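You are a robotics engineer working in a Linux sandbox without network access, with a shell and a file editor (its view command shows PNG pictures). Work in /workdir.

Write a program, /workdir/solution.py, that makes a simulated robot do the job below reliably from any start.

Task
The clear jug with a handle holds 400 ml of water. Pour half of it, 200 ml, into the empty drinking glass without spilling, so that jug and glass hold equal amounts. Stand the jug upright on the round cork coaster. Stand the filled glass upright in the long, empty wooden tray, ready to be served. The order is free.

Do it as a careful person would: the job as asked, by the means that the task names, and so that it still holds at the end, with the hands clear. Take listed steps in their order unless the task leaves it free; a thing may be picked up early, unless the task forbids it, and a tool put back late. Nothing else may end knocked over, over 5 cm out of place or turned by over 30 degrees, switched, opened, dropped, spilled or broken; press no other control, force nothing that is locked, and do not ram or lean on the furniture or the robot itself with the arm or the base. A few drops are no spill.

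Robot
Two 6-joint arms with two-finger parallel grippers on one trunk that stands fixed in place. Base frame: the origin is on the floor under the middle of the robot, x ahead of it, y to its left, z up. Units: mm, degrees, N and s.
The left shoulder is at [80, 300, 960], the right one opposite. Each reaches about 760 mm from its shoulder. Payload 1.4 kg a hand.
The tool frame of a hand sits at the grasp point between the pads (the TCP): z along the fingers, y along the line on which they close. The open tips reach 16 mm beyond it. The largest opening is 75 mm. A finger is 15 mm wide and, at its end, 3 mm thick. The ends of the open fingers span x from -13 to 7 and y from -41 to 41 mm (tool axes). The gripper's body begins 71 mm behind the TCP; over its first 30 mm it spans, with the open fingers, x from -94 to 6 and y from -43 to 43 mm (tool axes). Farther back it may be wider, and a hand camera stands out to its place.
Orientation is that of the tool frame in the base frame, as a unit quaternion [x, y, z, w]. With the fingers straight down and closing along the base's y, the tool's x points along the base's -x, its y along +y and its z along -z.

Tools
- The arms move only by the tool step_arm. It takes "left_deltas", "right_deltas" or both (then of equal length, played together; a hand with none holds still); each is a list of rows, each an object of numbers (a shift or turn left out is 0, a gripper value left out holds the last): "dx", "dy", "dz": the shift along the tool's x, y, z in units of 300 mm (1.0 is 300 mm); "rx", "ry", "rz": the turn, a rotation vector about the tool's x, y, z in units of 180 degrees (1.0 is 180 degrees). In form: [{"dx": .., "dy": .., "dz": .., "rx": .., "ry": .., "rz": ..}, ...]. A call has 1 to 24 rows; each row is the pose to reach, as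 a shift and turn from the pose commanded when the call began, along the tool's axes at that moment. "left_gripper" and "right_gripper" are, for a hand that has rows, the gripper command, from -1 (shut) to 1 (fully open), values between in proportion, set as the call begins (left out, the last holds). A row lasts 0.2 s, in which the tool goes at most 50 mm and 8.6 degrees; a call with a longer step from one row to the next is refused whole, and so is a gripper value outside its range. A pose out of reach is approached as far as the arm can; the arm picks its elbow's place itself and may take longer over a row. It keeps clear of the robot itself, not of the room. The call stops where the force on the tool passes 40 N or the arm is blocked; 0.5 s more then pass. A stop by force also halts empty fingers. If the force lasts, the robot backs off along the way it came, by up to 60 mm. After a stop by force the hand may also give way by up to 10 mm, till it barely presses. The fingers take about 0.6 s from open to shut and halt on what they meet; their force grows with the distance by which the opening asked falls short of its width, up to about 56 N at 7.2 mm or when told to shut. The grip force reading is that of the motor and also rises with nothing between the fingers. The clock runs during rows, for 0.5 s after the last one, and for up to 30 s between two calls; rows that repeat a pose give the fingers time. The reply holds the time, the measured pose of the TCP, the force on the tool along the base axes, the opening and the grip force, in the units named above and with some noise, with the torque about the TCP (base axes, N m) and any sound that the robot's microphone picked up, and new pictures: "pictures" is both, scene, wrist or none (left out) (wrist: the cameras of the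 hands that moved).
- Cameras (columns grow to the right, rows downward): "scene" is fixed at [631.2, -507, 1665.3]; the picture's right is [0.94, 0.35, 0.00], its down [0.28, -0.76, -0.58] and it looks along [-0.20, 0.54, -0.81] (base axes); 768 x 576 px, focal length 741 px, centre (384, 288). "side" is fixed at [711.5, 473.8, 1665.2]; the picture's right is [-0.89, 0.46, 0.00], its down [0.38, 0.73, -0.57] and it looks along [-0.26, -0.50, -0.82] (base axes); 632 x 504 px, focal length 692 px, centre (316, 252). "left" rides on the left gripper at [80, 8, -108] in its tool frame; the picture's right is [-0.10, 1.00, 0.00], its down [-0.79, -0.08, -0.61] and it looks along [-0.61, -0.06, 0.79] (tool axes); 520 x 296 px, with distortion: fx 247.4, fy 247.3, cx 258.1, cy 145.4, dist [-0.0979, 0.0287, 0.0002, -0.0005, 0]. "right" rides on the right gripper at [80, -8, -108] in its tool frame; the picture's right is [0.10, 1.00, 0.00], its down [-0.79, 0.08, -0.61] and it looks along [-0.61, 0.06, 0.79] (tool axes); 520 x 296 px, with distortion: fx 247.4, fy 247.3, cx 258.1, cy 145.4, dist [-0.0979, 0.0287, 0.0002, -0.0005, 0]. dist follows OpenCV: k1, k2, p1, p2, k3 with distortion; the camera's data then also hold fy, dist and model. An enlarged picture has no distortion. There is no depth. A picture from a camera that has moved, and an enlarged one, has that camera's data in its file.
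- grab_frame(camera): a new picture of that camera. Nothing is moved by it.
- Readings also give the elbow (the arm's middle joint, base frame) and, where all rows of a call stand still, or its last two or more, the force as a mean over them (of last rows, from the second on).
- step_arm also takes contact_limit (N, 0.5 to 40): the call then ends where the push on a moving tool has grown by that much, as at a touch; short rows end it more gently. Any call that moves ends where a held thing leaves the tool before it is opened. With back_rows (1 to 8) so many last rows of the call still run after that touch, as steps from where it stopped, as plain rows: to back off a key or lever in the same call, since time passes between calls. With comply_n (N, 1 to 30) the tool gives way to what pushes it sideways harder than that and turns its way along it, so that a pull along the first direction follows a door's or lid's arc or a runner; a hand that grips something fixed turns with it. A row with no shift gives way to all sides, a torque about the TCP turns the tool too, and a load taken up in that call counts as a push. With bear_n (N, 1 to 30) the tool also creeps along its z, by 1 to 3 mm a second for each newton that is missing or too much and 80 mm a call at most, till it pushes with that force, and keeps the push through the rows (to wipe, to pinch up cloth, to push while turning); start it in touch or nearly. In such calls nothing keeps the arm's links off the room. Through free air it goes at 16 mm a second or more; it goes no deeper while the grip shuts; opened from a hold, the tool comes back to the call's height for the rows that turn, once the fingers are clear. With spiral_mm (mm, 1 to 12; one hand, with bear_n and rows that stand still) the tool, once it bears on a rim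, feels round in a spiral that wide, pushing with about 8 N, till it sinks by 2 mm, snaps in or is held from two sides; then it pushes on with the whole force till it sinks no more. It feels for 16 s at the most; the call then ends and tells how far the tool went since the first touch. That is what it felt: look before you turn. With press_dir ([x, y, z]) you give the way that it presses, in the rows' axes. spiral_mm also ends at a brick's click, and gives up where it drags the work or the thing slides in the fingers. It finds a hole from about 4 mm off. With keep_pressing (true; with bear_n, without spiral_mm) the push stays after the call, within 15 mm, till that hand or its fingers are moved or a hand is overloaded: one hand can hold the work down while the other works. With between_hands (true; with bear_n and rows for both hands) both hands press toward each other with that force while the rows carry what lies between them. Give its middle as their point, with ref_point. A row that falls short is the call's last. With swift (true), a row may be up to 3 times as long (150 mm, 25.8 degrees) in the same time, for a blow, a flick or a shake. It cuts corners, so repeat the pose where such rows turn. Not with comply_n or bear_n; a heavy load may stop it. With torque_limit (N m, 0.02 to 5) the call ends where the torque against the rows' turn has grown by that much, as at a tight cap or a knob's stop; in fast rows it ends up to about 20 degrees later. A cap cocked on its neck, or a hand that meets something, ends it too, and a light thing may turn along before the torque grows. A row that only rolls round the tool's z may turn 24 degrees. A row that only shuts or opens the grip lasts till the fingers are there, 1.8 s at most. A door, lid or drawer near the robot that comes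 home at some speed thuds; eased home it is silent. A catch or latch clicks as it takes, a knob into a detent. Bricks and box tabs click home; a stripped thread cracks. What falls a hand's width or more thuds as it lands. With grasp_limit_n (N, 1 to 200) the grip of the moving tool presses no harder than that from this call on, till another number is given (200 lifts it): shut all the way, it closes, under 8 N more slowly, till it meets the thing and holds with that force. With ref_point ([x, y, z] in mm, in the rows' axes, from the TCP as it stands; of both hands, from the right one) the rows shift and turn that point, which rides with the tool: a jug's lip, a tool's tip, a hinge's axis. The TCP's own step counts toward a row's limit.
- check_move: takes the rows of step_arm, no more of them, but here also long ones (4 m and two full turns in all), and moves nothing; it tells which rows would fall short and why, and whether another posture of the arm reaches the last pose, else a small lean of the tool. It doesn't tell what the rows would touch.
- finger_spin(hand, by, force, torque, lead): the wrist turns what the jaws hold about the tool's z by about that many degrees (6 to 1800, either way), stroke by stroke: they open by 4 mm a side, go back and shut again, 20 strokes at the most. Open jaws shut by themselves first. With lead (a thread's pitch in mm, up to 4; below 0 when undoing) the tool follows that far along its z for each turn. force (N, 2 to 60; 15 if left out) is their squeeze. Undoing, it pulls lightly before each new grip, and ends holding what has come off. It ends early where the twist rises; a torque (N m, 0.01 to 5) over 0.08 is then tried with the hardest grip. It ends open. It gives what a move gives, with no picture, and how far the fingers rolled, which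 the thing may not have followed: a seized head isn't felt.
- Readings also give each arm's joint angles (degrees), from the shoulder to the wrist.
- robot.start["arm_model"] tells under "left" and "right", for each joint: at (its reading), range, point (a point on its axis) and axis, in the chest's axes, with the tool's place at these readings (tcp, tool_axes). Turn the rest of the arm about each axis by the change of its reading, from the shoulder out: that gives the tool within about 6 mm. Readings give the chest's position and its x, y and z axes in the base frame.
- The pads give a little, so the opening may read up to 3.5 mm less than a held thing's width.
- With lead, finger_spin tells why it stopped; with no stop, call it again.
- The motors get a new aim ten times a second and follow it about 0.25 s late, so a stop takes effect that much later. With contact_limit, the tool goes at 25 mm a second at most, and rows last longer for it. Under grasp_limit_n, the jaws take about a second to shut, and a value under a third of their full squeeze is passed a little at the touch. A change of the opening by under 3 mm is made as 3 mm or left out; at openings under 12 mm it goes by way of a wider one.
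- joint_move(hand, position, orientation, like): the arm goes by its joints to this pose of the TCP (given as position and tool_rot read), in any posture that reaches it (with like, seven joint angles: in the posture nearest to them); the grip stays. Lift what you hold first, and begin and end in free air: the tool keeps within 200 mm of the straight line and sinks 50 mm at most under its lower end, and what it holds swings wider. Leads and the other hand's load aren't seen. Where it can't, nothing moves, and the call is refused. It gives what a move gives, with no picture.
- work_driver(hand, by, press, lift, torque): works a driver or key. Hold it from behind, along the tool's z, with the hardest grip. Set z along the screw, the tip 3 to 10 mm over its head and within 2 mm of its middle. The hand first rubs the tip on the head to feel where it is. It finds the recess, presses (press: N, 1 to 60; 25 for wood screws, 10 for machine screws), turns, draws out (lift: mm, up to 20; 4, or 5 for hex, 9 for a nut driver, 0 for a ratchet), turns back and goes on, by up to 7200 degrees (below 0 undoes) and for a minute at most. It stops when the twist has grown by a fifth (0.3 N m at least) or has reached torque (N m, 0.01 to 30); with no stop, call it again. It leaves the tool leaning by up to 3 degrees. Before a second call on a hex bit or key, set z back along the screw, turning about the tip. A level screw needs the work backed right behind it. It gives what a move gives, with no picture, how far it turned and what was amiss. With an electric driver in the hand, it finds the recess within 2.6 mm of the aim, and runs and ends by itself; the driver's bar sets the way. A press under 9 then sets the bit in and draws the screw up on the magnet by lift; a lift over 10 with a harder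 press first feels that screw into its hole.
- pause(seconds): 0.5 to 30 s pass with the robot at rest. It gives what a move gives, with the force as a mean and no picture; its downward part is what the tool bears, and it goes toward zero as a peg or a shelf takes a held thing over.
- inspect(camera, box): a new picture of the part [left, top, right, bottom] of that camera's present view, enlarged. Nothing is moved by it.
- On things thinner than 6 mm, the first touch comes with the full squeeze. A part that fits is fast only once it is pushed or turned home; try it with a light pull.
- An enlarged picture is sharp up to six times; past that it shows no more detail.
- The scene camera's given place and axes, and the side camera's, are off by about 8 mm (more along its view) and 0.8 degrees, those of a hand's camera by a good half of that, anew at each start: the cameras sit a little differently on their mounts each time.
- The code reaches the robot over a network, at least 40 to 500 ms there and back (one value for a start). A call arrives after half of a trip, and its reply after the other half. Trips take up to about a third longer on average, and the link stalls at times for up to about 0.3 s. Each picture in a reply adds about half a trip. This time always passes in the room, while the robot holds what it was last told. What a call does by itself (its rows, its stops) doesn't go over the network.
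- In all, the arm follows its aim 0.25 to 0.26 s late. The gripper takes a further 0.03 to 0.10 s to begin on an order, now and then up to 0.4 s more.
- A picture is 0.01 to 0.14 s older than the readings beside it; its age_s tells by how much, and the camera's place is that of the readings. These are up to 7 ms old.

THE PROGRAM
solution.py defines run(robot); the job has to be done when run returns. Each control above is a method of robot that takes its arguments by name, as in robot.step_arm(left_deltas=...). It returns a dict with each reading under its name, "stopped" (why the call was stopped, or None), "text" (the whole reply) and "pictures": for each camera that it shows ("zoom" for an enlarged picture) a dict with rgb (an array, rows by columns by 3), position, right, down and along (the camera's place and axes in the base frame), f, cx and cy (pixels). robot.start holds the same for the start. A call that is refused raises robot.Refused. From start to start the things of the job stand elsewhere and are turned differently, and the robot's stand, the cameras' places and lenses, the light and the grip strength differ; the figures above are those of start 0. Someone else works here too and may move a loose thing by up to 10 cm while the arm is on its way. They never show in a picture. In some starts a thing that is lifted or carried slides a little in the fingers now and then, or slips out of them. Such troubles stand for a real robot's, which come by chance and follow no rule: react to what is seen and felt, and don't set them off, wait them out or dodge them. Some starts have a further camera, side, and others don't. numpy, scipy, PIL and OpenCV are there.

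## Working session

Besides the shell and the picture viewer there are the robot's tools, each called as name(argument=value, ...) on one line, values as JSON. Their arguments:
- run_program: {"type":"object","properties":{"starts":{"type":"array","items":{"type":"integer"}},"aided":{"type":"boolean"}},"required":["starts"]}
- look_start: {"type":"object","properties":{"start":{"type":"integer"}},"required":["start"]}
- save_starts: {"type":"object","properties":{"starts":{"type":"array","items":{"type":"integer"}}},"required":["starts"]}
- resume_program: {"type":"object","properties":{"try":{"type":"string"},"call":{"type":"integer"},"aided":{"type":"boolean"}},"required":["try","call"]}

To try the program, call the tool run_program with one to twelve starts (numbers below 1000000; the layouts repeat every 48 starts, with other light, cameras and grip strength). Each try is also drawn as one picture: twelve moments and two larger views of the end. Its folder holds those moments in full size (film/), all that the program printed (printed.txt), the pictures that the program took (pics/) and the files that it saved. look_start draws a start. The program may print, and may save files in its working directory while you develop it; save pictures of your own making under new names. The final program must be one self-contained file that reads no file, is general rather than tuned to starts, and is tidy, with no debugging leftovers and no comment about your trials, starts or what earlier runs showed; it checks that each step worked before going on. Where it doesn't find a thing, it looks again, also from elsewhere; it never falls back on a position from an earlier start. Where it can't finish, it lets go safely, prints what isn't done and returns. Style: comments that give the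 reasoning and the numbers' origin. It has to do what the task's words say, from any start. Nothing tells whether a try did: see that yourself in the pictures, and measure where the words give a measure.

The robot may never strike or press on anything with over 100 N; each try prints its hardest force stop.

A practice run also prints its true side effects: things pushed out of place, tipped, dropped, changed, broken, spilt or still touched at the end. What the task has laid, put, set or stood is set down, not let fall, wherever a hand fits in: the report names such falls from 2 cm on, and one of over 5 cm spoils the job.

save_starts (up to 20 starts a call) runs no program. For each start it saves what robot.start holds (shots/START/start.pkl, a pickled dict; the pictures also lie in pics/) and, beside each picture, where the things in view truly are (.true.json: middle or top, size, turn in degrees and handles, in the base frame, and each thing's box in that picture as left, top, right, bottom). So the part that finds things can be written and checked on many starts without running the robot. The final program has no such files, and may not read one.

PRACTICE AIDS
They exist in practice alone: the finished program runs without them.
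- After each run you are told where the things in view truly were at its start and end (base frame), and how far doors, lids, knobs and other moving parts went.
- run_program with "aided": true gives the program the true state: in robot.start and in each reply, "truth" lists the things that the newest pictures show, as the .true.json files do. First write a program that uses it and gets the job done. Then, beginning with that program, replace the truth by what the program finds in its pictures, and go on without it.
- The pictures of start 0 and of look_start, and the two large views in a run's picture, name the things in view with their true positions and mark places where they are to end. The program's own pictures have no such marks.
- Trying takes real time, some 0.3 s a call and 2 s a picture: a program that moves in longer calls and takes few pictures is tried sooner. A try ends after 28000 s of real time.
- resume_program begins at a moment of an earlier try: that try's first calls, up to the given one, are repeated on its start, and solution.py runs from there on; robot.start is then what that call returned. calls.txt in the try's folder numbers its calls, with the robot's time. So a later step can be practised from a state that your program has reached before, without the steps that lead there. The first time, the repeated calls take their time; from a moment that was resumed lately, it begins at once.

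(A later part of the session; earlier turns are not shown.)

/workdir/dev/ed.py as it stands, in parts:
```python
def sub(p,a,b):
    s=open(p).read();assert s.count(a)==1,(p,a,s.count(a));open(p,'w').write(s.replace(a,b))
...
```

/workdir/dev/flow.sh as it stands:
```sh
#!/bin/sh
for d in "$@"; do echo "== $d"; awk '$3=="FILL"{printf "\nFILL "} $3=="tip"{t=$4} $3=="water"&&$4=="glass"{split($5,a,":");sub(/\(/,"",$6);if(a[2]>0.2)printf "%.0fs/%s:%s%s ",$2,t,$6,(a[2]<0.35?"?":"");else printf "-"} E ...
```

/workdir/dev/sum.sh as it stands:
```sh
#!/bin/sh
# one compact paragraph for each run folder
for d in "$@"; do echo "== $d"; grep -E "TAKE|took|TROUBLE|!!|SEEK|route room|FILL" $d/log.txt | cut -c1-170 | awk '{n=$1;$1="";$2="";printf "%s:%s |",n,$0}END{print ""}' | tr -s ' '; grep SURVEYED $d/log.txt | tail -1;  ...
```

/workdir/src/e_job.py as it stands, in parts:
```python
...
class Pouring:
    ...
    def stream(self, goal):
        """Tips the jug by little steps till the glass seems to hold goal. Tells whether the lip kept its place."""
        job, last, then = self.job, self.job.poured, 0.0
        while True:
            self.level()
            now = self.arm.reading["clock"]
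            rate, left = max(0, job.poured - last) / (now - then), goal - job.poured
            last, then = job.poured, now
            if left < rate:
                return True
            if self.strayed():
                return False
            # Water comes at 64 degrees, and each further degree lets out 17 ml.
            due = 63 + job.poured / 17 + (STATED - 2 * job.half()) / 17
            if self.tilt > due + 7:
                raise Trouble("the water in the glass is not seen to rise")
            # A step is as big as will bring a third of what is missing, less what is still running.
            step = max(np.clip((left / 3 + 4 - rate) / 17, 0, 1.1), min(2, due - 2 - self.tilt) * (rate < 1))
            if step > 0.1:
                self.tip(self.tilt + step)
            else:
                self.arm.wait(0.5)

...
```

```bash
cd /workdir; dev/sum.sh runs/046*; dev/flow.sh runs/046* | grep -v '^$' | sed 's/[0-9]*s\///g'; grep -h "landing room" runs/046*/log.txt | awk '{printf "%s ",$5}'
```

```text
== runs/046_start18
17: TAKE jug right pitch 52 |27: took 5.9 |64: TAKE jug right handle |78: took 15.4 |104: FILL |223: TAKE glass right pitch 35 |234: took 7.5 |
280 355.1 SURVEYED off goal 1 0 fills [404. 392.] poured 199
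== runs/046_start23
16: TAKE jug right pitch 45 |28: took 7.5 |71: TAKE jug right handle |82: took 15.0 |114: FILL |241: TAKE glass left pitch 42 |255: took 6.5 |
297 439.5 SURVEYED off goal 8 0 fills [401. 405.] poured 198
== runs/046_start25
19: TAKE jug right pitch 52 |31: took 5.8 |65: route room 5 |77: TAKE jug right handle |93: took 15.4 |115: FILL |230: TAKE glass right pitch 20 |246: took 7.0 |
290 364.3 SURVEYED off goal 7 0 fills [391. 398.] poured 203
== runs/046_start32
19: TAKE jug right handle |33: took 15.2 |54: FILL |195: TAKE glass left pitch 42 |207: took 5.5 |
244 249.7 SURVEYED off goal 9 0 fills [408.] poured 204
== runs/046_start6
24: TAKE jug right pitch 45 |39: took 6.6 |86: TAKE jug right handle |101: took 15.4 |126: FILL |268: TAKE glass right pitch 30 |280: took 7.3 |
324 441.7 SURVEYED off goal 7 0 fills [394. 421.] poured 199
== runs/046_start9
20: TROUBLE the tray has been moved |30: TAKE jug right handle |53: took 15.4 |85: FILL |228: TAKE glass right pitch 35 |241: took 6.2 |
301 306.2 SURVEYED off goal 3 0 fills [394. 394.] poured 204
== run046_start18
FILL -------64.4:7? 65.5:32 66.6:45 67.7:63 68.8:87 69.9:102 71.0:117? 72.1:137 73.1:152 73.9:167 74.4:185 74.4:193? 74.6:199? 74.8:205? 66.8:199 
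== run046_start23
FILL --------65.5:18 66.6:35 67.7:54 68.8:79 69.9:105 71.0:123 72.1:136 73.2:154 74.0:174 74.4:179 74.9:189? 75.2:197? 75.4:202 67.4:198 
== run046_start25
FILL --------65.5:10 66.6:26 67.7:46 68.8:62 69.9:79 71.0:101 72.1:118 73.2:137 74.2:157 74.8:171 75.3:179? 75.8:189? 76.1:197? 76.2:202 68.2:203 
== run046_start32
FILL --------65.5:9? 66.6:25 67.7:41 68.8:56? 69.9:78 71.0:95 72.1:116 73.2:132 74.2:150 74.8:166 75.2:176? 75.5:188? 75.5:190 76.0:197 76.0:197 76.3:203 68.3:204 
== run046_start6
FILL -------64.4:7? 65.5:26 66.6:42 67.7:62 68.8:83 69.9:100 71.0:118 72.1:136 73.2:154 74.0:166 74.7:184? 74.9:194? 75.0:203 67.0:199 
== run046_start9
FILL ------------69.9:14 71.0:27 72.1:38 73.2:63 74.3:87 75.4:105 76.5:123 77.6:139 78.5:152 79.3:168? 79.6:184? 79.6:185 80.2:192 80.4:207? 72.4:204 
29 16 21 19 25 14 16 21 17 10 13 7 22 22 40 13 7 21 22 15 21 
```

View /workdir/runs/046_start23/film.png

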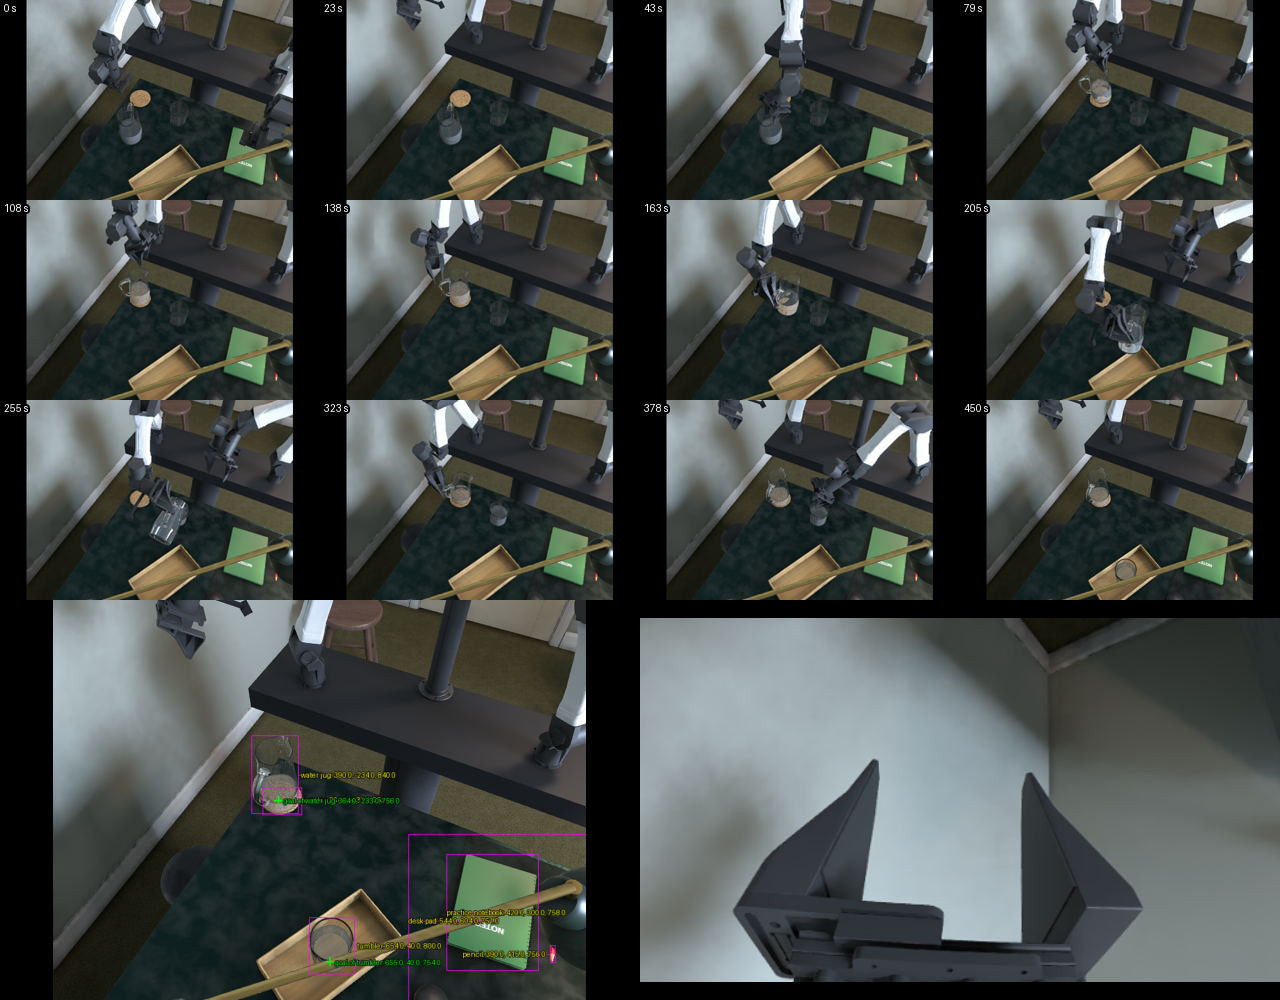

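```bash
cd /workdir; awk '$1<=20' runs/046_start9/log.txt | grep -E "tray|track" | cut -c1-170 | tr -s ' '; awk '$1>=85 && $1<=190' runs/046_start9/log.txt | grep -E "water|mouth|left jug" | cut -c1-130 | tr -s ' ' | awk 'NR<22 || NR%9<3'
```

```text
 8 14.2 fit 7 scene tray 0.89 s0.6 from guess [ 1 -1 -1] 
 8 14.2 fit 7 scene tray 0.80 s0.6 from guess [17 1 7] 
 8 14.2 fit 7 scene tray 0.51 s0.6 from guess [ 0 5 -3] 
 8 14.2 fit 7 scene tray 0.35 s0.6 from guess [ 0 -2 -1] 
 8 14.2 fit 7 scene tray 0.40 s0.7 from guess [15 0 10] 
 8 14.2 fit 8 side tray 1.15 s0.3 from guess [-4 2 0] 
 8 14.2 fit 8 side tray 0.80 s0.3 from guess [-4 0 2] 
 8 14.2 fit 8 side tray 1.15 s0.3 from guess [-1 -4 12] 
 8 14.2 fit 8 side tray 0.44 s0.3 from guess [-2 2 2] 
 8 14.2 fit 8 side tray 1.06 s0.3 from guess [ -6 10 -11] 
 14 14.2 track coaster moved [ 315 -136] 2 tray moved [668 -34] 2 jug moved [ 475 -163] 2 glass moved [294 103] 2 off [0 0 0] [ 1 7 -11]
 19 30.6 fit 19 scene tray 0.26 s0.6 from guess [ 3 1 -1] err [-1 1 -1] tilt 0/0
 19 30.6 fit 19 scene tray 0.20 s0.6 from guess [-2 4 -4] err [ 19 -58 -4] tilt 1/0
 19 30.6 fit 19 scene tray 0.25 s0.6 from guess [1 5 0] err [-3 -1 0] tilt 0/0
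 19 30.6 fit 19 scene tray 0.19 s0.7 from guess [-4 1 -4] err [-40 -85 -4] tilt 0/0
 19 30.6 fit 19 scene tray 0.14 s0.6 from guess [ 0 4 -1] err [52 15 -1] tilt 0/0
 19 30.6 fit 19 scene tray 0.14 s0.7 from guess [-2 2 1] err [-46 -29 1] tilt 0/0
 20 30.6 fit 20 side tray 1.18 s0.3 from guess [0 4 0] err [-3 4 0] tilt 0/0
 20 30.6 track coaster still [ 315 -136] 2 tray moved [669 -34] 1 jug still [ 475 -163] 2 glass still [294 103] 2 off [0 0 0] [ 1 6 -9]
 20 30.6 TROUBLE the tray has been moved
 86 101.5 fit 86 left jug 0.61 s1.6 from guess [ 2 -8 0] err [ 3 -3 0] tilt 27/26 yaw 1
 89 108.4 fit 89 left jug 0.59 s1.5 from guess [4 4 0] err [2 6 0] tilt 37/37 yaw 1
 89 108.4 mouth lip [ 27. 3. 170.] miss 4 tilt 37.3/38.0 lean 0 slid [-2. 5. -2.]
 90 108.4 fit 90 left jug 0.60 s1.4 from guess [ -2 -13 4] err [ 2 -4 3] tilt 40/37 yaw 4
 93 111.2 fit 93 left jug 0.60 s1.4 from guess [ 2 -1 1] err [ 0 -4 2] tilt 49/45 yaw 5
 93 111.2 mouth lip [ 13. 3. 146.] miss 3 tilt 48.6/48.0 lean 0 slid [-0. 9. -4.]
 94 111.2 fit 94 left jug 0.60 s1.4 from guess [ 1 1 -1] err [ 0 -4 2] tilt 47/45 yaw 4
 97 114.2 fit 97 left jug 0.61 s1.5 from guess [0 5 2] err [1 3 4] tilt 58/54 yaw 3
 97 114.2 mouth lip [ 12. -0. 125.] miss 3 tilt 57.6/56.0 lean 0 slid [-1. 9. -4.]
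 98 114.2 water glass 14.0:0.08 (7 ml) 82.8:0.00 (274 ml) [54]
 99 114.2 water glass 14.0:0.08 (7 ml) 82.5:0.00 (273 ml) [54]
100 114.2 fit 100 left jug 0.59 s1.5 from guess [0 6 0] err [1 3 3] tilt 58/54 yaw 3
100 114.2 mouth lip [ 6. 2. 125.] miss 6 tilt 57.6/56.0 lean 0 slid [-0. 9. -4.]
102 116.8 water glass 14.0:0.07 (7 ml) 83.0:-0.01 (275 ml) [54]
103 116.8 fit 103 left jug 0.60 s1.5 from guess [ 0 1 -3] err [ 0 -3 2] tilt 57/54 yaw 4
103 116.8 mouth lip [ 11. 1. 124.] miss 2 tilt 56.6/58.0 lean 0 slid [-0. 8. -5.]
105 118.6 water glass 14.0:0.08 (7 ml) 46.8:-0.01 (127 ml) [56]
106 118.6 fit 106 left jug 0.51 s1.5 from guess [ 0 3 -2] err [ 0 -1 3] tilt 59/56 yaw 4
106 118.6 mouth lip [ 8. 0. 119.] miss 4 tilt 58.8/60.0 lean 0 slid [-0. 8. -5.]
108 120.3 water glass 14.0:0.08 (7 ml) 46.8:-0.01 (127 ml) [57]
109 120.3 fit 109 left jug 0.49 s1.6 from guess [ 5 13 -12] err [ 3 3 -4] tilt 56/57 yaw 4
115 123.5 fit 115 left jug 0.46 s1.6 from guess [ 3 20 -10] err [ 1 11 -1] tilt 59/59 yaw 5
115 123.5 mouth lip [ -4. 5. 114.] miss 16 tilt 59.0/63.3 lean 0 slid [-2. 5. -2.]
117 125.2 water glass 14.0:0.08 (7 ml) 83.5:0.01 (277 ml) [61]
124 128.4 fit 124 left jug 0.44 s1.6 from guess [ 3 6 -6] err [ 2 -1 2] tilt 64/63 yaw 6
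124 128.4 mouth lip [ 8. 2. 112.] miss 4 tilt 64.5/66.6 lean 0 slid [-2. 7. -3.]
126 130.0 water glass 14.0:0.08 (7 ml) 64.2:-0.01 (197 ml) [64]
133 133.3 fit 133 left jug 0.42 s1.6 from guess [ 4 10 -8] err [1 3 0] tilt 66/66 yaw 8
133 133.3 mouth lip [ 3. 5. 113.] miss 9 tilt 66.5/69.9 lean 0 slid [-2. 6. -3.]
135 134.9 water glass 19.8:0.50 (27 ml) 14.0:0.12 (7 ml) [67]
142 138.2 fit 142 left jug 0.41 s1.6 from guess [-9 -9 11] err [ -4 -10 11] tilt 79/70 yaw 4
142 138.2 mouth lip [ 19. -2. 106.] miss 10 tilt 78.5/73.2 lean 0 slid [ 4. 14. -7.]
144 139.8 water glass 36.0:0.43 (87 ml) 20.8:0.09 (31 ml) [71]
151 143.0 fit 151 left jug 0.47 s1.5 from guess [-16 -8 5] err [-7 -9 6] tilt 80/72 yaw 3
151 143.0 mouth lip [ 15. 2. 106.] miss 7 tilt 79.7/76.5 lean 0 slid [ 7. 13. -5.]
153 144.6 water glass 49.8:0.45 (139 ml) 61.5:0.09 (186 ml) [74]
160 147.8 fit 160 left jug 0.48 s1.5 from guess [-8 -1 0] err [-5 -5 5] tilt 80/75 yaw 9
160 147.8 mouth lip [ 10. 3. 111.] miss 4 tilt 79.7/79.3 lean 0 slid [ 3. 10. -5.]
162 149.4 water glass 61.0:0.30 (184 ml) 57.0:0.05 (168 ml) [75]
169 152.5 fit 169 left jug 0.51 s1.5 from guess [-12 1 -3] err [-6 -3 4] tilt 80/77 yaw 9
169 152.5 mouth lip [ 9. 5. 110.] miss 6 tilt 79.7/80.2 lean 0 slid [ 5. 9. -4.]
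171 154.2 water glass 66.8:0.26 (207 ml) 62.8:0.11 (191 ml) [77]
```

```bash
cd /workdir; python - <<'E'
exec(open('dev/ed.py').read())
sub(E,'''        job, last, then = self.job, self.job.poured, 0.0
''','''        job, last, then, late = self.job, self.job.poured, 0.0, 4.0
''')
sub(E,'''            if self.tilt > due + 7:
                raise''','''            late = self.tilt - due if rate > 2 else late  # the tilt is only known to some degrees
            if self.tilt > due + late + 5:
                raise''')
E
sed -n '/def stream/,/def run/p' src/e_job.py; dev/mk.sh dev/trace.py; dev/mocks.sh 9 "8 130:slide:14"
```

```text
    def stream(self, goal):
        """Tips the jug by little steps till the glass seems to hold goal. Tells whether the lip kept its place."""
        job, last, then, late = self.job, self.job.poured, 0.0, 4.0
        while True:
            self.level()
            now = self.arm.reading["clock"]
            rate, left = max(0, job.poured - last) / (now - then), goal - job.poured
            last, then = job.poured, now
            if left < rate:
                return True
            if self.strayed():
                return False
            # Water comes at 64 degrees, and each further degree lets out 17 ml.
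            due = 63 + job.poured / 17 + (STATED - 2 * job.half()) / 17
            late = self.tilt - due if rate > 2 else late  # the tilt is only known to some degrees
            if self.tilt > due + late + 5:
                raise Trouble("the water in the glass is not seen to rise")
            # A step is as big as will bring a third of what is missing, less what is still running.
            step = max(np.clip((left / 3 + 4 - rate) / 17, 0, 1.1), min(2, due - 2 - self.tilt) * (rate < 1))
            if step > 0.1:
                self.tip(self.tilt + step)
            else:
                self.arm.wait(0.5)

    def run(self, righting):
1691 solution.py
9:  rel jug h 0 t 161 call 152 tilt 1| rel glass h -3 t 245 call 212 tilt 0|Done: the glass holds 203 ml.|end: calls 221 t 263 cpu 42 water 203 spill 0 jug off 9 glass [-4. -5.] /tmp/mock9963|
8 130:slide:14:  rel jug h -6 t 82 call 56 tilt 0| slid 132 jug| rel jug h 0 t 249 call 225 tilt 1| rel glass h -3 t 319 call 274 tilt 1|Done: the glass holds 203 ml.|end: calls 282 t 332 cpu 57 water 201 spill 0 jug off 11 glass [18. 5.] /tmp/mock9973|
```

run_program(starts=[8,13,19,26,30,24,27,1,5,14,20,22], aided=true)

```text
start 8: the program ran to its end; ended at 381 s after 333 calls; force stops 0; side effects: none; picture: runs/047_start8/film.png
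truly, at the start (base frame, mm): water jug middle [596.0, -255.0, 834.0], turned 170.0 degrees; tumbler middle [369.0, 53.0, 796.0], turned 78.0 degrees; coaster top [418.0, -205.0, 756.0], turned 156.0 degrees; string tray top [650.0, 7.0, 754.0], turned 178.0 degrees; practice notebook middle [470.0, 300.0, 758.0], turned -84.0 degrees; coaster middle [418.0, -205.0, 753.0], turned 156.0 degrees; pencil middle [440.0, 415.0, 756.0], turned 7.0 degrees; mahogany ukulele middle [477.0, 720.0, 789.0], turned -26.0 degrees; computer mouse middle [730.0, 245.0, 771.0], turned -80.0 degrees; desk pad middle [594.0, 604.0, 751.0], turned -90.0 degrees; desk lamp arm middle [677.0, 305.0, 1181.0], turned to 0.1 degrees (shut -25.0, open 30.0); string tray middle [650.0, 7.0, 770.0], turned 178.0 degrees; mahogany ukulele a string middle [496.0, 719.0, 818.0], slid to 0.0 (shut 0.0, open 3.0); mahogany ukulele e string middle [486.0, 724.0, 818.0], slid to 0.0 (shut 0.0, open 3.0); keyboard middle [755.0, 515.0, 765.0], turned -86.0 degrees; mahogany ukulele c string middle [476.0, 729.0, 818.0], slid to 0.0 (shut 0.0, open 3.0)
truly, at the end (base frame, mm): water jug middle [425.0, -212.0, 840.0], turned -60.0 degrees; tumbler middle [628.0, 8.0, 800.0], turned 79.0 degrees; coaster top [418.0, -205.0, 756.0], turned 157.0 degrees; string tray top [650.0, 7.0, 754.0], turned 178.0 degrees; mahogany ukulele middle [477.0, 720.0, 789.0], turned -26.0 degrees; pencil middle [440.0, 415.0, 756.0], turned 7.0 degrees; mahogany ukulele g string middle [466.0, 734.0, 818.0], slid to 0.0 (shut 0.0, open 3.0); mahogany ukulele c string middle [476.0, 729.0, 818.0], slid to 0.0 (shut 0.0, open 3.0); mahogany ukulele e string middle [486.0, 724.0, 818.0], slid to 0.0 (shut 0.0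, open 3.0); mahogany ukulele a string middle [496.0, 719.0, 818.0], slid to 0.0 (shut 0.0, open 3.0); practice notebook middle [470.0, 300.0, 758.0], turned -84.0 degrees; desk pad middle [594.0, 604.0, 751.0], turned -90.0 degrees
truly, parts that move: desk lamp arm turns from -25 (shut) to 30 (open) degrees: 0.1 at the start, 0.1 to 0.1 on the way, 0.1 at the end; mahogany ukulele a string slides from 0 (shut) to 3 (open) mm: 0 at the start, 0 to 0 on the way, 0 at the end; mahogany ukulele e string slides from 0 (shut) to 3 (open) mm: 0 at the start, 0 to 0 on the way, 0 at the end; mahogany ukulele c string slides from 0 (shut) to 3 (open) mm: 0 at the start, 0 to 0 on the way, 0 at the end; mahogany ukulele g string slides from 0 (shut) to 3 (open) mm: 0 at the start, 0 to 0 on the way, 0 at the end; desk lamp button slides from 0 (shut) to 3 (open) mm: -0 at the start, -0 to -0 on the way, -0 at the end
Done: the glass holds 199 ml.

start 13: the program ran to its end; ended at 444 s after 313 calls; force stops 0; side effects: none; picture: runs/047_start13/film.png
truly, at the start (base frame, mm): water jug middle [606.0, -171.0, 834.0], turned 129.0 degrees; tumbler middle [449.0, 45.0, 796.0], turned 18.0 degrees; coaster top [452.0, -99.0, 756.0], turned -82.0 degrees; string tray top [742.0, 140.0, 754.0], turned 14.0 degrees; practice notebook middle [520.0, 350.0, 758.0], turned -84.0 degrees; pencil middle [490.0, 465.0, 756.0], turned 7.0 degrees; coaster middle [452.0, -99.0, 753.0], turned -82.0 degrees; computer mouse middle [780.0, 295.0, 771.0], turned -80.0 degrees; mahogany ukulele middle [527.0, 770.0, 789.0], turned -26.0 degrees; string tray middle [742.0, 140.0, 770.0], turned 14.0 degrees; desk lamp arm middle [727.0, 355.0, 1181.0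], turned to 0.1 degrees (shut -25.0, open 30.0)
truly, at the end (base frame, mm): water jug middle [452.0, -110.0, 840.0], turned -98.0 degrees; tumbler middle [712.0, 143.0, 800.0], turned 59.0 degrees; coaster top [452.0, -99.0, 756.0], turned -82.0 degrees; string tray top [742.0, 140.0, 754.0], turned 14.0 degrees; pencil middle [490.0, 465.0, 756.0], turned 7.0 degrees; mahogany ukulele middle [527.0, 770.0, 789.0], turned -26.0 degrees; practice notebook middle [520.0, 350.0, 758.0], turned -84.0 degrees; mahogany ukulele g string middle [516.0, 784.0, 818.0], slid to 0.0 (shut 0.0, open 3.0); mahogany ukulele c string middle [526.0, 779.0, 818.0], slid to 0.0 (shut 0.0, open 3.0); mahogany ukulele e string middle [536.0, 774.0, 818.0], slid to 0.0 (shut 0.0, open 3.0); mahogany ukulele a string middle [546.0, 769.0, 818.0], slid to 0.0 (shut 0.0, open 3.0)
truly, parts that move: desk lamp arm turns from -25 (shut) to 30 (open) degrees: 0.1 at the start, 0.1 to 0.1 on the way, 0.1 at the end; mahogany ukulele g string slides from 0 (shut) to 3 (open) mm: 0 at the start, 0 to 0 on the way, 0 at the end; mahogany ukulele c string slides from 0 (shut) to 3 (open) mm: 0 at the start, 0 to 0 on the way, 0 at the end; mahogany ukulele e string slides from 0 (shut) to 3 (open) mm: 0 at the start, 0 to 0 on the way, 0 at the end; mahogany ukulele a string slides from 0 (shut) to 3 (open) mm: 0 at the start, 0 to 0 on the way, 0 at the end; desk lamp button slides from 0 (shut) to 3 (open) mm: -0 at the start, -0 to -0 on the way, -0 at the end
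Trouble: the left arm stopped: stopped in row 13 (left hand): the held thing left the tool; the commanded pose is now the measured one.
Done: the glass holds 206 ml.

start 19: the program ran to its end; ended at 375 s after 271 calls; force stops 0; side effects: spilled 33 ml or g; something was spilt; picture: runs/047_start19/film.png
truly, at the start (base frame, mm): water jug middle [520.0, -145.0, 834.0], turned -39.0 degrees; tumbler middle [357.0, 136.0, 796.0], turned -133.0 degrees; coaster top [351.0, -177.0, 756.0], turned 110.0 degrees; string tray top [719.0, 33.0, 754.0], turned 177.0 degrees; practice notebook middle [470.0, 300.0, 758.0], turned -84.0 degrees; pencil middle [440.0, 415.0, 756.0], turned 7.0 degrees; coaster middle [351.0, -177.0, 753.0], turned 110.0 degrees; mahogany ukulele middle [477.0, 720.0, 789.0], turned -26.0 degrees; computer mouse middle [730.0, 245.0, 771.0], turned -80.0 degrees; desk pad middle [594.0, 604.0, 751.0], turned -90.0 degrees; desk lamp arm middle [677.0, 305.0, 1181.0], turned to 0.1 degrees (shut -25.0, open 30.0); string tray middle [719.0, 33.0, 770.0], turned 177.0 degrees; keyboard middle [755.0, 515.0, 765.0], turned -86.0 degrees
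truly, at the end (base frame, mm): water jug middle [377.0, -167.0, 840.0], turned 2.0 degrees; tumbler middle [492.0, 53.0, 796.0], turned -176.0 degrees; coaster top [351.0, -177.0, 756.0], turned 110.0 degrees; string tray top [719.0, 33.0, 754.0], turned 177.0 degrees; mahogany ukulele middle [477.0, 720.0, 789.0], turned -26.0 degrees; pencil middle [440.0, 415.0, 756.0], turned 7.0 degrees; mahogany ukulele g string middle [466.0, 734.0, 818.0], slid to 0.0 (shut 0.0, open 3.0); mahogany ukulele c string middle [476.0, 729.0, 818.0], slid to 0.0 (shut 0.0, open 3.0); mahogany ukulele e string middle [486.0, 724.0, 818.0], slid to 0.0 (shut 0.0, open 3.0); mahogany ukulele a string middle [496.0, 719.0, 818.0], slid to 0.0 (shut 0.0, open 3.0); practice notebook middle [470.0, 300.0, 758.0], turned -84.0 degrees; felt pick middle [351.0, 821.0, 754.0], turned -90.0 degrees
truly, parts that move: desk lamp arm turns from -25 (shut) to 30 (open) degrees: 0.1 at the start, 0.1 to 0.1 on the way, 0.1 at the end; mahogany ukulele g string slides from 0 (shut) to 3 (open) mm: 0 at the start, 0 to 0 on the way, 0 at the end; mahogany ukulele c string slides from 0 (shut) to 3 (open) mm: 0 at the start, 0 to 0 on the way, 0 at the end; mahogany ukulele e string slides from 0 (shut) to 3 (open) mm: 0 at the start, 0 to 0 on the way, 0 at the end; mahogany ukulele a string slides from 0 (shut) to 3 (open) mm: 0 at the start, 0 to 0 on the way, 0 at the end; desk lamp button slides from 0 (shut) to 3 (open) mm: -0 at the start, -0 to -0 on the way, -0 at the end
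Trouble: the left arm stopped: stopped in row 6 (left hand): the held thing left the tool; the commanded pose is now the measured one.
Trouble: the glass is not before the hand.
Trouble: the glass is not before the hand.
Trouble: the glass is not before the hand.
Trouble: the glass is not before the hand.
Not done: the glass is not in the tray.

start 26: the program ran to its end; ended at 646 s after 429 calls; force stops 0; side effects: none; picture: runs/047_start26/film.png
truly, at the start (base frame, mm): water jug middle [549.0, -175.0, 834.0], turned 116.0 degrees; tumbler middle [425.0, 66.0, 796.0], turned -164.0 degrees; coaster top [380.0, -228.0, 756.0], turned 165.0 degrees; string tray top [738.0, -111.0, 754.0], turned 108.0 degrees; pencil middle [440.0, 365.0, 756.0], turned 7.0 degrees; coaster middle [380.0, -228.0, 753.0], turned 165.0 degrees; practice notebook middle [470.0, 250.0, 758.0], turned -84.0 degrees; mahogany ukulele middle [477.0, 670.0, 789.0], turned -26.0 degrees; desk pad middle [594.0, 554.0, 751.0], turned -90.0 degrees; computer mouse middle [730.0, 195.0, 771.0], turned -80.0 degrees; mahogany ukulele a string middle [496.0, 669.0, 818.0], slid to 0.0 (shut 0.0, open 3.0); string tray middle [738.0, -111.0, 770.0], turned 108.0 degrees; desk lamp arm middle [677.0, 255.0, 1181.0], turned to 0.1 degrees (shut -25.0, open 30.0); keyboard middle [755.0, 465.0, 765.0], turned -86.0 degrees
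truly, at the end (base frame, mm): water jug middle [397.0, -238.0, 840.0], turned -32.0 degrees; tumbler middle [744.0, -112.0, 800.0], turned -170.0 degrees; string tray top [738.0, -111.0, 754.0], turned 108.0 degrees; mahogany ukulele middle [477.0, 670.0, 789.0], turned -26.0 degrees; mahogany ukulele a string middle [496.0, 669.0, 818.0], slid to 0.0 (shut 0.0, open 3.0); pencil middle [440.0, 365.0, 756.0], turned 7.0 degrees; coaster middle [382.0, -228.0, 753.0], turned 165.0 degrees; desk pad middle [594.0, 554.0, 751.0], turned -90.0 degrees; practice notebook middle [470.0, 250.0, 758.0], turned -84.0 degrees
truly, parts that move: mahogany ukulele a string slides from 0 (shut) to 3 (open) mm: 0 at the start, 0 to 0 on the way, 0 at the end; desk lamp arm turns from -25 (shut) to 30 (open) degrees: 0.1 at the start, 0.1 to 0.1 on the way, 0.1 at the end; mahogany ukulele g string slides from 0 (shut) to 3 (open) mm: 0 at the start, 0 to 0 on the way, 0 at the end; mahogany ukulele c string slides from 0 (shut) to 3 (open) mm: 0 at the start, 0 to 0 on the way, 0 at the end; mahogany ukulele e string slides from 0 (shut) to 3 (open) mm: 0 at the start, 0 to 0 on the way, 0 at the end; desk lamp button slides from 0 (shut) to 3 (open) mm: -0 at the start, -0 to -0 on the way, -0 at the end
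Trouble: the right arm stopped: stopped in row 3 (right hand): the arm was blocked; the commanded pose is now the measured one.
Done: the glass holds 202 ml.

start 30: the program ran to its end; ended at 283 s after 233 calls; force stops 0; side effects: none; picture: runs/047_start30/film.png
truly, at the start (base frame, mm): water jug middle [441.0, -259.0, 834.0], turned -134.0 degrees; tumbler middle [474.0, 66.0, 796.0], turned -132.0 degrees; coaster top [343.0, -136.0, 756.0], turned -109.0 degrees; string tray top [638.0, -102.0, 754.0], turned -13.0 degrees; coaster middle [343.0, -136.0, 753.0], turned -109.0 degrees; practice notebook middle [757.0, 163.0, 758.0], turned -129.0 degrees; string tray middle [638.0, -102.0, 770.0], turned -13.0 degrees; pencil middle [817.0, 265.0, 756.0], turned -38.0 degrees
truly, at the end (base frame, mm): water jug middle [370.0, -139.0, 840.0], turned -20.0 degrees; tumbler middle [637.0, -106.0, 800.0], turned -155.0 degrees; coaster top [343.0, -137.0, 756.0], turned -109.0 degrees; string tray top [638.0, -102.0, 754.0], turned -13.0 degrees
truly, parts that move: top desk drawer unit drawer slides from 0 (shut) to 455 (open) mm: 0 at the start, 0 to 0 on the way, 0 at the end; desk lamp button slides from 0 (shut) to 3 (open) mm: -0 at the start, -0 to -0 on the way, -0 at the end; desk lamp arm turns from -25 (shut) to 30 (open) degrees: 0.1 at the start, 0.1 to 0.1 on the way, 0.1 at the end
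Done: the glass holds 201 ml.

start 24: the program ran to its end; ended at 397 s after 270 calls; force stops 0; side effects: none; picture: runs/047_start24/film.png
truly, at the start (base frame, mm): water jug middle [489.0, -284.0, 834.0], turned -176.0 degrees; tumbler middle [450.0, 36.0, 796.0], turned -104.0 degrees; coaster top [329.0, -241.0, 756.0], turned -56.0 degrees; string tray top [652.0, 7.0, 754.0], turned -19.0 degrees; practice notebook middle [420.0, 250.0, 758.0], turned -84.0 degrees; pencil middle [390.0, 365.0, 756.0], turned 7.0 degrees; coaster middle [329.0, -241.0, 753.0], turned -56.0 degrees; mahogany ukulele middle [427.0, 670.0, 789.0], turned -26.0 degrees; computer mouse middle [680.0, 195.0, 771.0], turned -80.0 degrees; desk pad middle [544.0, 554.0, 751.0], turned -90.0 degrees; keyboard middle [705.0, 465.0, 765.0], turned -86.0 degrees; desk lamp arm middle [627.0, 255.0, 1181.0], turned to 0.1 degrees (shut -25.0, open 30.0); string tray middle [652.0, 7.0, 770.0], turned -19.0 degrees
truly, at the end (base frame, mm): water jug middle [343.0, -254.0, 840.0], turned -52.0 degrees; tumbler middle [642.0, 14.0, 800.0], turned -114.0 degrees; coaster top [329.0, -241.0, 756.0], turned -56.0 degrees; string tray top [652.0, 7.0, 754.0], turned -19.0 degrees; mahogany ukulele middle [427.0, 670.0, 789.0], turned -26.0 degrees; pencil middle [390.0, 365.0, 756.0], turned 7.0 degrees; coaster middle [329.0, -241.0, 753.0], turned -56.0 degrees; desk pad middle [544.0, 554.0, 751.0], turned -90.0 degrees; practice notebook middle [420.0, 250.0, 758.0], turned -84.0 degrees
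truly, parts that move: desk lamp arm turns from -25 (shut) to 30 (open) degrees: 0.1 at the start, 0.1 to 0.1 on the way, 0.1 at the end; desk lamp button slides from 0 (shut) to 3 (open) mm: -0 at the start, -0 to -0 on the way, -0 at the end
Done: the glass holds 202 ml.

start 27: the program ran to its end; ended at 462 s after 305 calls; force stops 0; side effects: none; picture: runs/047_start27/film.png
truly, at the start (base frame, mm): water jug middle [554.0, -304.0, 834.0], turned 178.0 degrees; tumbler middle [406.0, 70.0, 796.0], turned -129.0 degrees; coaster top [340.0, -129.0, 756.0], turned 148.0 degrees; string tray top [632.0, 15.0, 754.0], turned 92.0 degrees; practice notebook middle [420.0, 250.0, 758.0], turned -84.0 degrees; pencil middle [390.0, 365.0, 756.0], turned 7.0 degrees; mahogany ukulele middle [427.0, 670.0, 789.0], turned -26.0 degrees; desk pad middle [544.0, 554.0, 751.0], turned -90.0 degrees; computer mouse middle [680.0, 195.0, 771.0], turned -80.0 degrees; keyboard middle [705.0, 465.0, 765.0], turned -86.0 degrees; desk lamp arm middle [627.0, 255.0, 1181.0], turned to 0.1 degrees (shut -25.0, open 30.0); mahogany ukulele c string middle [426.0, 679.0, 818.0], slid to 0.0 (shut 0.0, open 3.0); string tray middle [632.0, 15.0, 770.0], turned 92.0 degrees; coaster middle [340.0, -129.0, 753.0], turned 148.0 degrees
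truly, at the end (base frame, mm): water jug middle [358.0, -134.0, 840.0], turned -18.0 degrees; tumbler middle [636.0, 9.0, 800.0], turned -142.0 degrees; coaster top [340.0, -127.0, 756.0], turned 148.0 degrees; string tray top [632.0, 15.0, 754.0], turned 92.0 degrees; mahogany ukulele middle [427.0, 670.0, 789.0], turned -26.0 degrees; mahogany ukulele g string middle [416.0, 684.0, 818.0], slid to 0.0 (shut 0.0, open 3.0); mahogany ukulele c string middle [426.0, 679.0, 818.0], slid to 0.0 (shut 0.0, open 3.0); mahogany ukulele e string middle [436.0, 674.0, 818.0], slid to 0.0 (shut 0.0, open 3.0); mahogany ukulele a string middle [446.0, 669.0, 818.0], slid to 0.0 (shut 0.0, open 3.0); pencil middle [390.0, 365.0, 756.0], turned 7.0 degrees; thick old black string middle [377.0, 728.0, 753.0]; felt pick middle [301.0, 771.0, 754.0], turned -90.0 degrees; long old black string middle [399.0, 785.0, 757.0]; desk pad middle [544.0, 554.0, 751.0], turned -90.0 degrees; peach-dot string sleeve middle [388.0, 802.0, 752.0], its own corners [[334.0, 843.0, 752.0], [349.0, 746.0, 752.0], [444.0, 760.0, 752.0], [427.0, 860.0, 752.0]], 100% lying open; practice notebook middle [420.0, 250.0, 758.0], turned -84.0 degrees
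truly, parts that move: desk lamp arm turns from -25 (shut) to 30 (open) degrees: 0.1 at the start, 0.1 to 0.1 on the way, 0.1 at the end; mahogany ukulele c string slides from 0 (shut) to 3 (open) mm: 0 at the start, 0 to 0 on the way, 0 at the end; mahogany ukulele g string slides from 0 (shut) to 3 (open) mm: 0 at the start, 0 to 0 on the way, 0 at the end; mahogany ukulele e string slides from 0 (shut) to 3 (open) mm: 0 at the start, 0 to 0 on the way, 0 at the end; mahogany ukulele a string slides from 0 (shut) to 3 (open) mm: 0 at the start, 0 to 0 on the way, 0 at the end; desk lamp button slides from 0 (shut) to 3 (open) mm: -0 at the start, -0 to -0 on the way, -0 at the end
Done: the glass holds 198 ml.

start 1: the program ran to its end; ended at 261 s after 242 calls; force stops 0; side effects: none; picture: runs/047_start1/film.png
truly, at the start (base frame, mm): water jug middle [595.0, -160.0, 834.0], turned -49.0 degrees; tumbler middle [400.0, 184.0, 796.0], turned 71.0 degrees; coaster top [300.0, -35.0, 756.0], turned 60.0 degrees; string tray top [614.0, 83.0, 754.0], turned 4.0 degrees; practice notebook middle [420.0, 350.0, 758.0], turned -84.0 degrees; pencil middle [390.0, 465.0, 756.0], turned 7.0 degrees; computer mouse middle [680.0, 295.0, 771.0], turned -80.0 degrees; coaster middle [300.0, -35.0, 753.0], turned 60.0 degrees; string tray middle [614.0, 83.0, 770.0], turned 4.0 degrees; desk lamp arm middle [627.0, 355.0, 1181.0], turned to 0.1 degrees (shut -25.0, open 30.0); mahogany ukulele middle [427.0, 770.0, 789.0], turned -26.0 degrees; desk pad middle [544.0, 654.0, 751.0], turned -90.0 degrees; keyboard middle [705.0, 565.0, 765.0], turned -86.0 degrees
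truly, at the end (base frame, mm): water jug middle [323.0, -23.0, 840.0], turned 13.0 degrees; tumbler middle [614.0, 75.0, 800.0], turned 62.0 degrees; coaster top [300.0, -35.0, 756.0], turned 60.0 degrees; string tray top [614.0, 83.0, 754.0], turned 4.0 degrees; pencil middle [390.0, 465.0, 756.0], turned 7.0 degrees; mahogany ukulele middle [427.0, 770.0, 789.0], turned -26.0 degrees; practice notebook middle [420.0, 350.0, 758.0], turned -84.0 degrees; mahogany ukulele g string middle [416.0, 784.0, 818.0], slid to 0.0 (shut 0.0, open 3.0); mahogany ukulele c string middle [426.0, 779.0, 818.0], slid to 0.0 (shut 0.0, open 3.0); mahogany ukulele e string middle [436.0, 774.0, 818.0], slid to 0.0 (shut 0.0, open 3.0); mahogany ukulele a string middle [446.0, 769.0, 818.0], slid to 0.0 (shut 0.0, open 3.0); desk pad middle [544.0, 654.0, 751.0], turned -90.0 degrees; felt pick middle [301.0, 871.0, 754.0], turned -90.0 degrees; desk lamp arm middle [627.0, 355.0, 1181.0], turned to 0.1 degrees (shut -25.0, open 30.0)
truly, parts that move: desk lamp arm turns from -25 (shut) to 30 (open) degrees: 0.1 at the start, 0.1 to 0.1 on the way, 0.1 at the end; mahogany ukulele c string slides from 0 (shut) to 3 (open) mm: 0 at the start, 0 to 0 on the way, 0 at the end; mahogany ukulele e string slides from 0 (shut) to 3 (open) mm: 0 at the start, 0 to 0 on the way, 0 at the end; mahogany ukulele a string slides from 0 (shut) to 3 (open) mm: 0 at the start, 0 to 0 on the way, 0 at the end; mahogany ukulele g string slides from 0 (shut) to 3 (open) mm: 0 at the start, 0 to 0 on the way, 0 at the end; desk lamp button slides from 0 (shut) to 3 (open) mm: -0 at the start, -0 to -0 on the way, -0 at the end
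Done: the glass holds 199 ml.

start 5: the program ran to its end; ended at 379 s after 299 calls; force stops 0; side effects: water jug is still touched; picture: runs/047_start5/film.png
truly, at the start (base frame, mm): water jug middle [567.0, -125.0, 834.0], turned 143.0 degrees; tumbler middle [437.0, 26.0, 796.0], turned 142.0 degrees; coaster top [300.0, -153.0, 756.0], turned -99.0 degrees; string tray top [678.0, 58.0, 754.0], turned -5.0 degrees; practice notebook middle [420.0, 350.0, 758.0], turned -84.0 degrees; pencil middle [390.0, 465.0, 756.0], turned 7.0 degrees; coaster middle [300.0, -153.0, 753.0], turned -99.0 degrees; computer mouse middle [680.0, 295.0, 771.0], turned -80.0 degrees; desk lamp arm middle [627.0, 355.0, 1181.0], turned to 0.1 degrees (shut -25.0, open 30.0); mahogany ukulele middle [427.0, 770.0, 789.0], turned -26.0 degrees; string tray middle [678.0, 58.0, 770.0], turned -5.0 degrees; desk pad middle [544.0, 654.0, 751.0], turned -90.0 degrees; keyboard middle [705.0, 565.0, 765.0], turned -86.0 degrees
truly, at the end (base frame, mm): water jug middle [581.0, 55.0, 893.0], turned 12.0 degrees; tumbler middle [445.0, 38.0, 796.0], turned 162.0 degrees; coaster top [302.0, -152.0, 756.0], turned -98.0 degrees; string tray top [678.0, 58.0, 754.0], turned -5.0 degrees; string tray middle [678.0, 58.0, 770.0], turned -5.0 degrees; computer mouse middle [680.0, 295.0, 771.0], turned -80.0 degrees; desk lamp button middle [860.0, 10.0, 773.0], slid to -0.0 (shut 0.0, open 3.0); mahogany ukulele middle [427.0, 770.0, 789.0], turned -26.0 degrees; pencil middle [390.0, 465.0, 756.0], turned 7.0 degrees; desk lamp middle [910.0, -10.0, 940.0], turned -90.0 degrees; practice notebook middle [420.0, 350.0, 758.0], turned -84.0 degrees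; mahogany ukulele g string middle [416.0, 784.0, 818.0], slid to 0.0 (shut 0.0, open 3.0); mahogany ukulele c string middle [426.0, 779.0, 818.0], slid to 0.0 (shut 0.0, open 3.0); mahogany ukulele e string middle [436.0, 774.0, 818.0], slid to 0.0 (shut 0.0, open 3.0); mahogany ukulele a string middle [446.0, 769.0, 818.0], slid to 0.0 (shut 0.0, open 3.0); desk lamp arm middle [627.0, 355.0, 1181.0], turned to 0.1 degrees (shut -25.0, open 30.0)
truly, parts that move: desk lamp arm turns from -25 (shut) to 30 (open) degrees: 0.1 at the start, 0.1 to 0.1 on the way, 0.1 at the end; mahogany ukulele g string slides from 0 (shut) to 3 (open) mm: 0 at the start, 0 to 0 on the way, 0 at the end; mahogany ukulele c string slides from 0 (shut) to 3 (open) mm: 0 at the start, 0 to 0 on the way, 0 at the end; mahogany ukulele e string slides from 0 (shut) to 3 (open) mm: 0 at the start, 0 to 0 on the way, 0 at the end; mahogany ukulele a string slides from 0 (shut) to 3 (open) mm: 0 at the start, 0 to 0 on the way, 0 at the end; desk lamp button slides from 0 (shut) to 3 (open) mm: -0 at the start, -0 to -0 on the way, -0 at the end
Trouble: the right arm can't follow with its load.
Trouble: the right arm can't follow with its load.
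Trouble: the right arm can't follow with its load.
Trouble: the right arm can't follow with its load.
Trouble: the right arm can't follow with its load.
Trouble: the right arm can't follow with its load.
Trouble: the right arm can't follow with its load.
Not done: jug and glass are not known to stand where they should.

start 14: the program ran to its end; ended at 314 s after 300 calls; force stops 0; side effects: none; picture: runs/047_start14/film.png
truly, at the start (base frame, mm): water jug middle [542.0, -100.0, 834.0], turned -73.0 degrees; tumbler middle [542.0, 123.0, 796.0], turned -36.0 degrees; coaster top [400.0, -155.0, 756.0], turned -71.0 degrees; string tray top [700.0, -17.0, 754.0], turned -88.0 degrees; practice notebook middle [470.0, 350.0, 758.0], turned -84.0 degrees; coaster middle [400.0, -155.0, 753.0], turned -71.0 degrees; pencil middle [440.0, 465.0, 756.0], turned 7.0 degrees; computer mouse middle [730.0, 295.0, 771.0], turned -80.0 degrees; mahogany ukulele middle [477.0, 770.0, 789.0], turned -26.0 degrees; desk lamp arm middle [677.0, 355.0, 1181.0], turned to 0.1 degrees (shut -25.0, open 30.0); desk pad middle [594.0, 654.0, 751.0], turned -90.0 degrees; string tray middle [700.0, -17.0, 770.0], turned -88.0 degrees
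truly, at the end (base frame, mm): water jug middle [413.0, -167.0, 840.0], turned -40.0 degrees; tumbler middle [697.0, -21.0, 800.0], turned -41.0 degrees; string tray top [700.0, -17.0, 754.0], turned -87.0 degrees; mahogany ukulele middle [477.0, 770.0, 789.0], turned -26.0 degrees; pencil middle [440.0, 465.0, 756.0], turned 7.0 degrees; mahogany ukulele g string middle [466.0, 784.0, 818.0], slid to 0.0 (shut 0.0, open 3.0); mahogany ukulele c string middle [476.0, 779.0, 818.0], slid to 0.0 (shut 0.0, open 3.0); practice notebook middle [470.0, 350.0, 758.0], turned -84.0 degrees; mahogany ukulele e string middle [486.0, 774.0, 818.0], slid to 0.0 (shut 0.0, open 3.0); mahogany ukulele a string middle [496.0, 769.0, 818.0], slid to 0.0 (shut 0.0, open 3.0); felt pick middle [351.0, 871.0, 754.0], turned -90.0 degrees
truly, parts that move: desk lamp arm turns from -25 (shut) to 30 (open) degrees: 0.1 at the start, 0.1 to 0.1 on the way, 0.1 at the end; mahogany ukulele g string slides from 0 (shut) to 3 (open) mm: 0 at the start, 0 to 0 on the way, 0 at the end; mahogany ukulele c string slides from 0 (shut) to 3 (open) mm: 0 at the start, 0 to 0 on the way, 0 at the end; mahogany ukulele e string slides from 0 (shut) to 3 (open) mm: 0 at the start, 0 to 0 on the way, 0 at the end; mahogany ukulele a string slides from 0 (shut) to 3 (open) mm: 0 at the start, 0 to 0 on the way, 0 at the end; desk lamp button slides from 0 (shut) to 3 (open) mm: -0 at the start, -0 to -0 on the way, -0 at the end
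Done: the glass holds 198 ml.

start 20: the program ran to its end; ended at 374 s after 286 calls; force stops 0; side effects: none; picture: runs/047_start20/film.png
truly, at the start (base frame, mm): water jug middle [559.0, -170.0, 834.0], turned -70.0 degrees; tumbler middle [304.0, 115.0, 796.0], turned 129.0 degrees; coaster top [389.0, -88.0, 756.0], turned 113.0 degrees; string tray top [628.0, 36.0, 754.0], turned -25.0 degrees; practice notebook middle [420.0, 300.0, 758.0], turned -84.0 degrees; pencil middle [390.0, 415.0, 756.0], turned 7.0 degrees; coaster middle [389.0, -88.0, 753.0], turned 113.0 degrees; computer mouse middle [680.0, 245.0, 771.0], turned -80.0 degrees; mahogany ukulele middle [427.0, 720.0, 789.0], turned -26.0 degrees; desk pad middle [544.0, 604.0, 751.0], turned -90.0 degrees; string tray middle [628.0, 36.0, 770.0], turned -25.0 degrees; desk lamp arm middle [627.0, 305.0, 1181.0], turned to 0.1 degrees (shut -25.0, open 30.0); keyboard middle [705.0, 515.0, 765.0], turned -86.0 degrees
truly, at the end (base frame, mm): water jug middle [410.0, -92.0, 840.0], turned -23.0 degrees; tumbler middle [634.0, 32.0, 800.0], turned 148.0 degrees; coaster top [390.0, -87.0, 756.0], turned 113.0 degrees; string tray top [628.0, 36.0, 754.0], turned -25.0 degrees; mahogany ukulele middle [427.0, 720.0, 789.0], turned -26.0 degrees; pencil middle [390.0, 415.0, 756.0], turned 7.0 degrees; mahogany ukulele g string middle [416.0, 734.0, 818.0], slid to 0.0 (shut 0.0, open 3.0); mahogany ukulele c string middle [426.0, 729.0, 818.0], slid to 0.0 (shut 0.0, open 3.0); mahogany ukulele e string middle [436.0, 724.0, 818.0], slid to 0.0 (shut 0.0, open 3.0); mahogany ukulele a string middle [446.0, 719.0, 818.0], slid to 0.0 (shut 0.0, open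 3.0); practice notebook middle [420.0, 300.0, 758.0], turned -84.0 degrees; felt pick middle [301.0, 821.0, 754.0], turned -90.0 degrees; desk pad middle [544.0, 604.0, 751.0], turned -90.0 degrees; long old black string middle [399.0, 835.0, 757.0]; peach-dot string sleeve middle [388.0, 852.0, 752.0], its own corners [[334.0, 893.0, 752.0], [349.0, 796.0, 752.0], [444.0, 810.0, 752.0], [427.0, 910.0, 752.0]], 100% lying open; green-dot string sleeve middle [484.0, 794.0, 752.0], its own corners [[472.0, 861.0, 752.0], [415.0, 780.0, 752.0], [497.0, 727.0, 752.0], [553.0, 806.0, 752.0]], 100% lying open
truly, parts that move: desk lamp arm turns from -25 (shut) to 30 (open) degrees: 0.1 at the start, 0.1 to 0.1 on the way, 0.1 at the end; mahogany ukulele g string slides from 0 (shut) to 3 (open) mm: 0 at the start, 0 to 0 on the way, 0 at the end; mahogany ukulele c string slides from 0 (shut) to 3 (open) mm: 0 at the start, 0 to 0 on the way, 0 at the end; mahogany ukulele e string slides from 0 (shut) to 3 (open) mm: 0 at the start, 0 to 0 on the way, 0 at the end; mahogany ukulele a string slides from 0 (shut) to 3 (open) mm: 0 at the start, 0 to 0 on the way, 0 at the end; desk lamp button slides from 0 (shut) to 3 (open) mm: -0 at the start, -0 to -0 on the way, -0 at the end
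Done: the glass holds 206 ml.

start 22: the program ran to its end; ended at 451 s after 317 calls; force stops 0; side effects: none; picture: runs/047_start22/film.png
truly, at the start (base frame, mm): water jug middle [643.0, -181.0, 834.0], turned 167.0 degrees; tumbler middle [341.0, 86.0, 796.0], turned -26.0 degrees; coaster top [370.0, -104.0, 756.0], turned -174.0 degrees; string tray top [716.0, 63.0, 754.0], turned 178.0 degrees; practice notebook middle [470.0, 300.0, 758.0], turned -84.0 degrees; pencil middle [440.0, 415.0, 756.0], turned 7.0 degrees; coaster middle [370.0, -104.0, 753.0], turned -174.0 degrees; mahogany ukulele middle [477.0, 720.0, 789.0], turned -26.0 degrees; computer mouse middle [730.0, 245.0, 771.0], turned -80.0 degrees; desk pad middle [594.0, 604.0, 751.0], turned -90.0 degrees; desk lamp arm middle [677.0, 305.0, 1181.0], turned to 0.1 degrees (shut -25.0, open 30.0); string tray middle [716.0, 63.0, 770.0], turned 178.0 degrees; keyboard middle [755.0, 515.0, 765.0], turned -86.0 degrees
truly, at the end (base frame, mm): water jug middle [389.0, -112.0, 840.0], turned -31.0 degrees; tumbler middle [704.0, 62.0, 800.0], turned 23.0 degrees; coaster top [370.0, -104.0, 756.0], turned -174.0 degrees; string tray top [716.0, 63.0, 754.0], turned 178.0 degrees; mahogany ukulele middle [477.0, 720.0, 789.0], turned -26.0 degrees; pencil middle [440.0, 415.0, 756.0], turned 7.0 degrees; mahogany ukulele g string middle [466.0, 734.0, 818.0], slid to 0.0 (shut 0.0, open 3.0); mahogany ukulele c string middle [476.0, 729.0, 818.0], slid to 0.0 (shut 0.0, open 3.0); mahogany ukulele e string middle [486.0, 724.0, 818.0], slid to 0.0 (shut 0.0, open 3.0); practice notebook middle [470.0, 300.0, 758.0], turned -84.0 degrees; felt pick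 middle [351.0, 821.0, 754.0], turned -90.0 degrees; desk pad middle [594.0, 604.0, 751.0], turned -90.0 degrees
truly, parts that move: desk lamp arm turns from -25 (shut) to 30 (open) degrees: 0.1 at the start, 0.1 to 0.1 on the way, 0.1 at the end; mahogany ukulele g string slides from 0 (shut) to 3 (open) mm: 0 at the start, 0 to 0 on the way, 0 at the end; mahogany ukulele c string slides from 0 (shut) to 3 (open) mm: 0 at the start, 0 to 0 on the way, 0 at the end; mahogany ukulele e string slides from 0 (shut) to 3 (open) mm: 0 at the start, 0 to 0 on the way, 0 at the end; desk lamp button slides from 0 (shut) to 3 (open) mm: -0 at the start, -0 to -0 on the way, -0 at the end
Done: the glass holds 206 ml.
```

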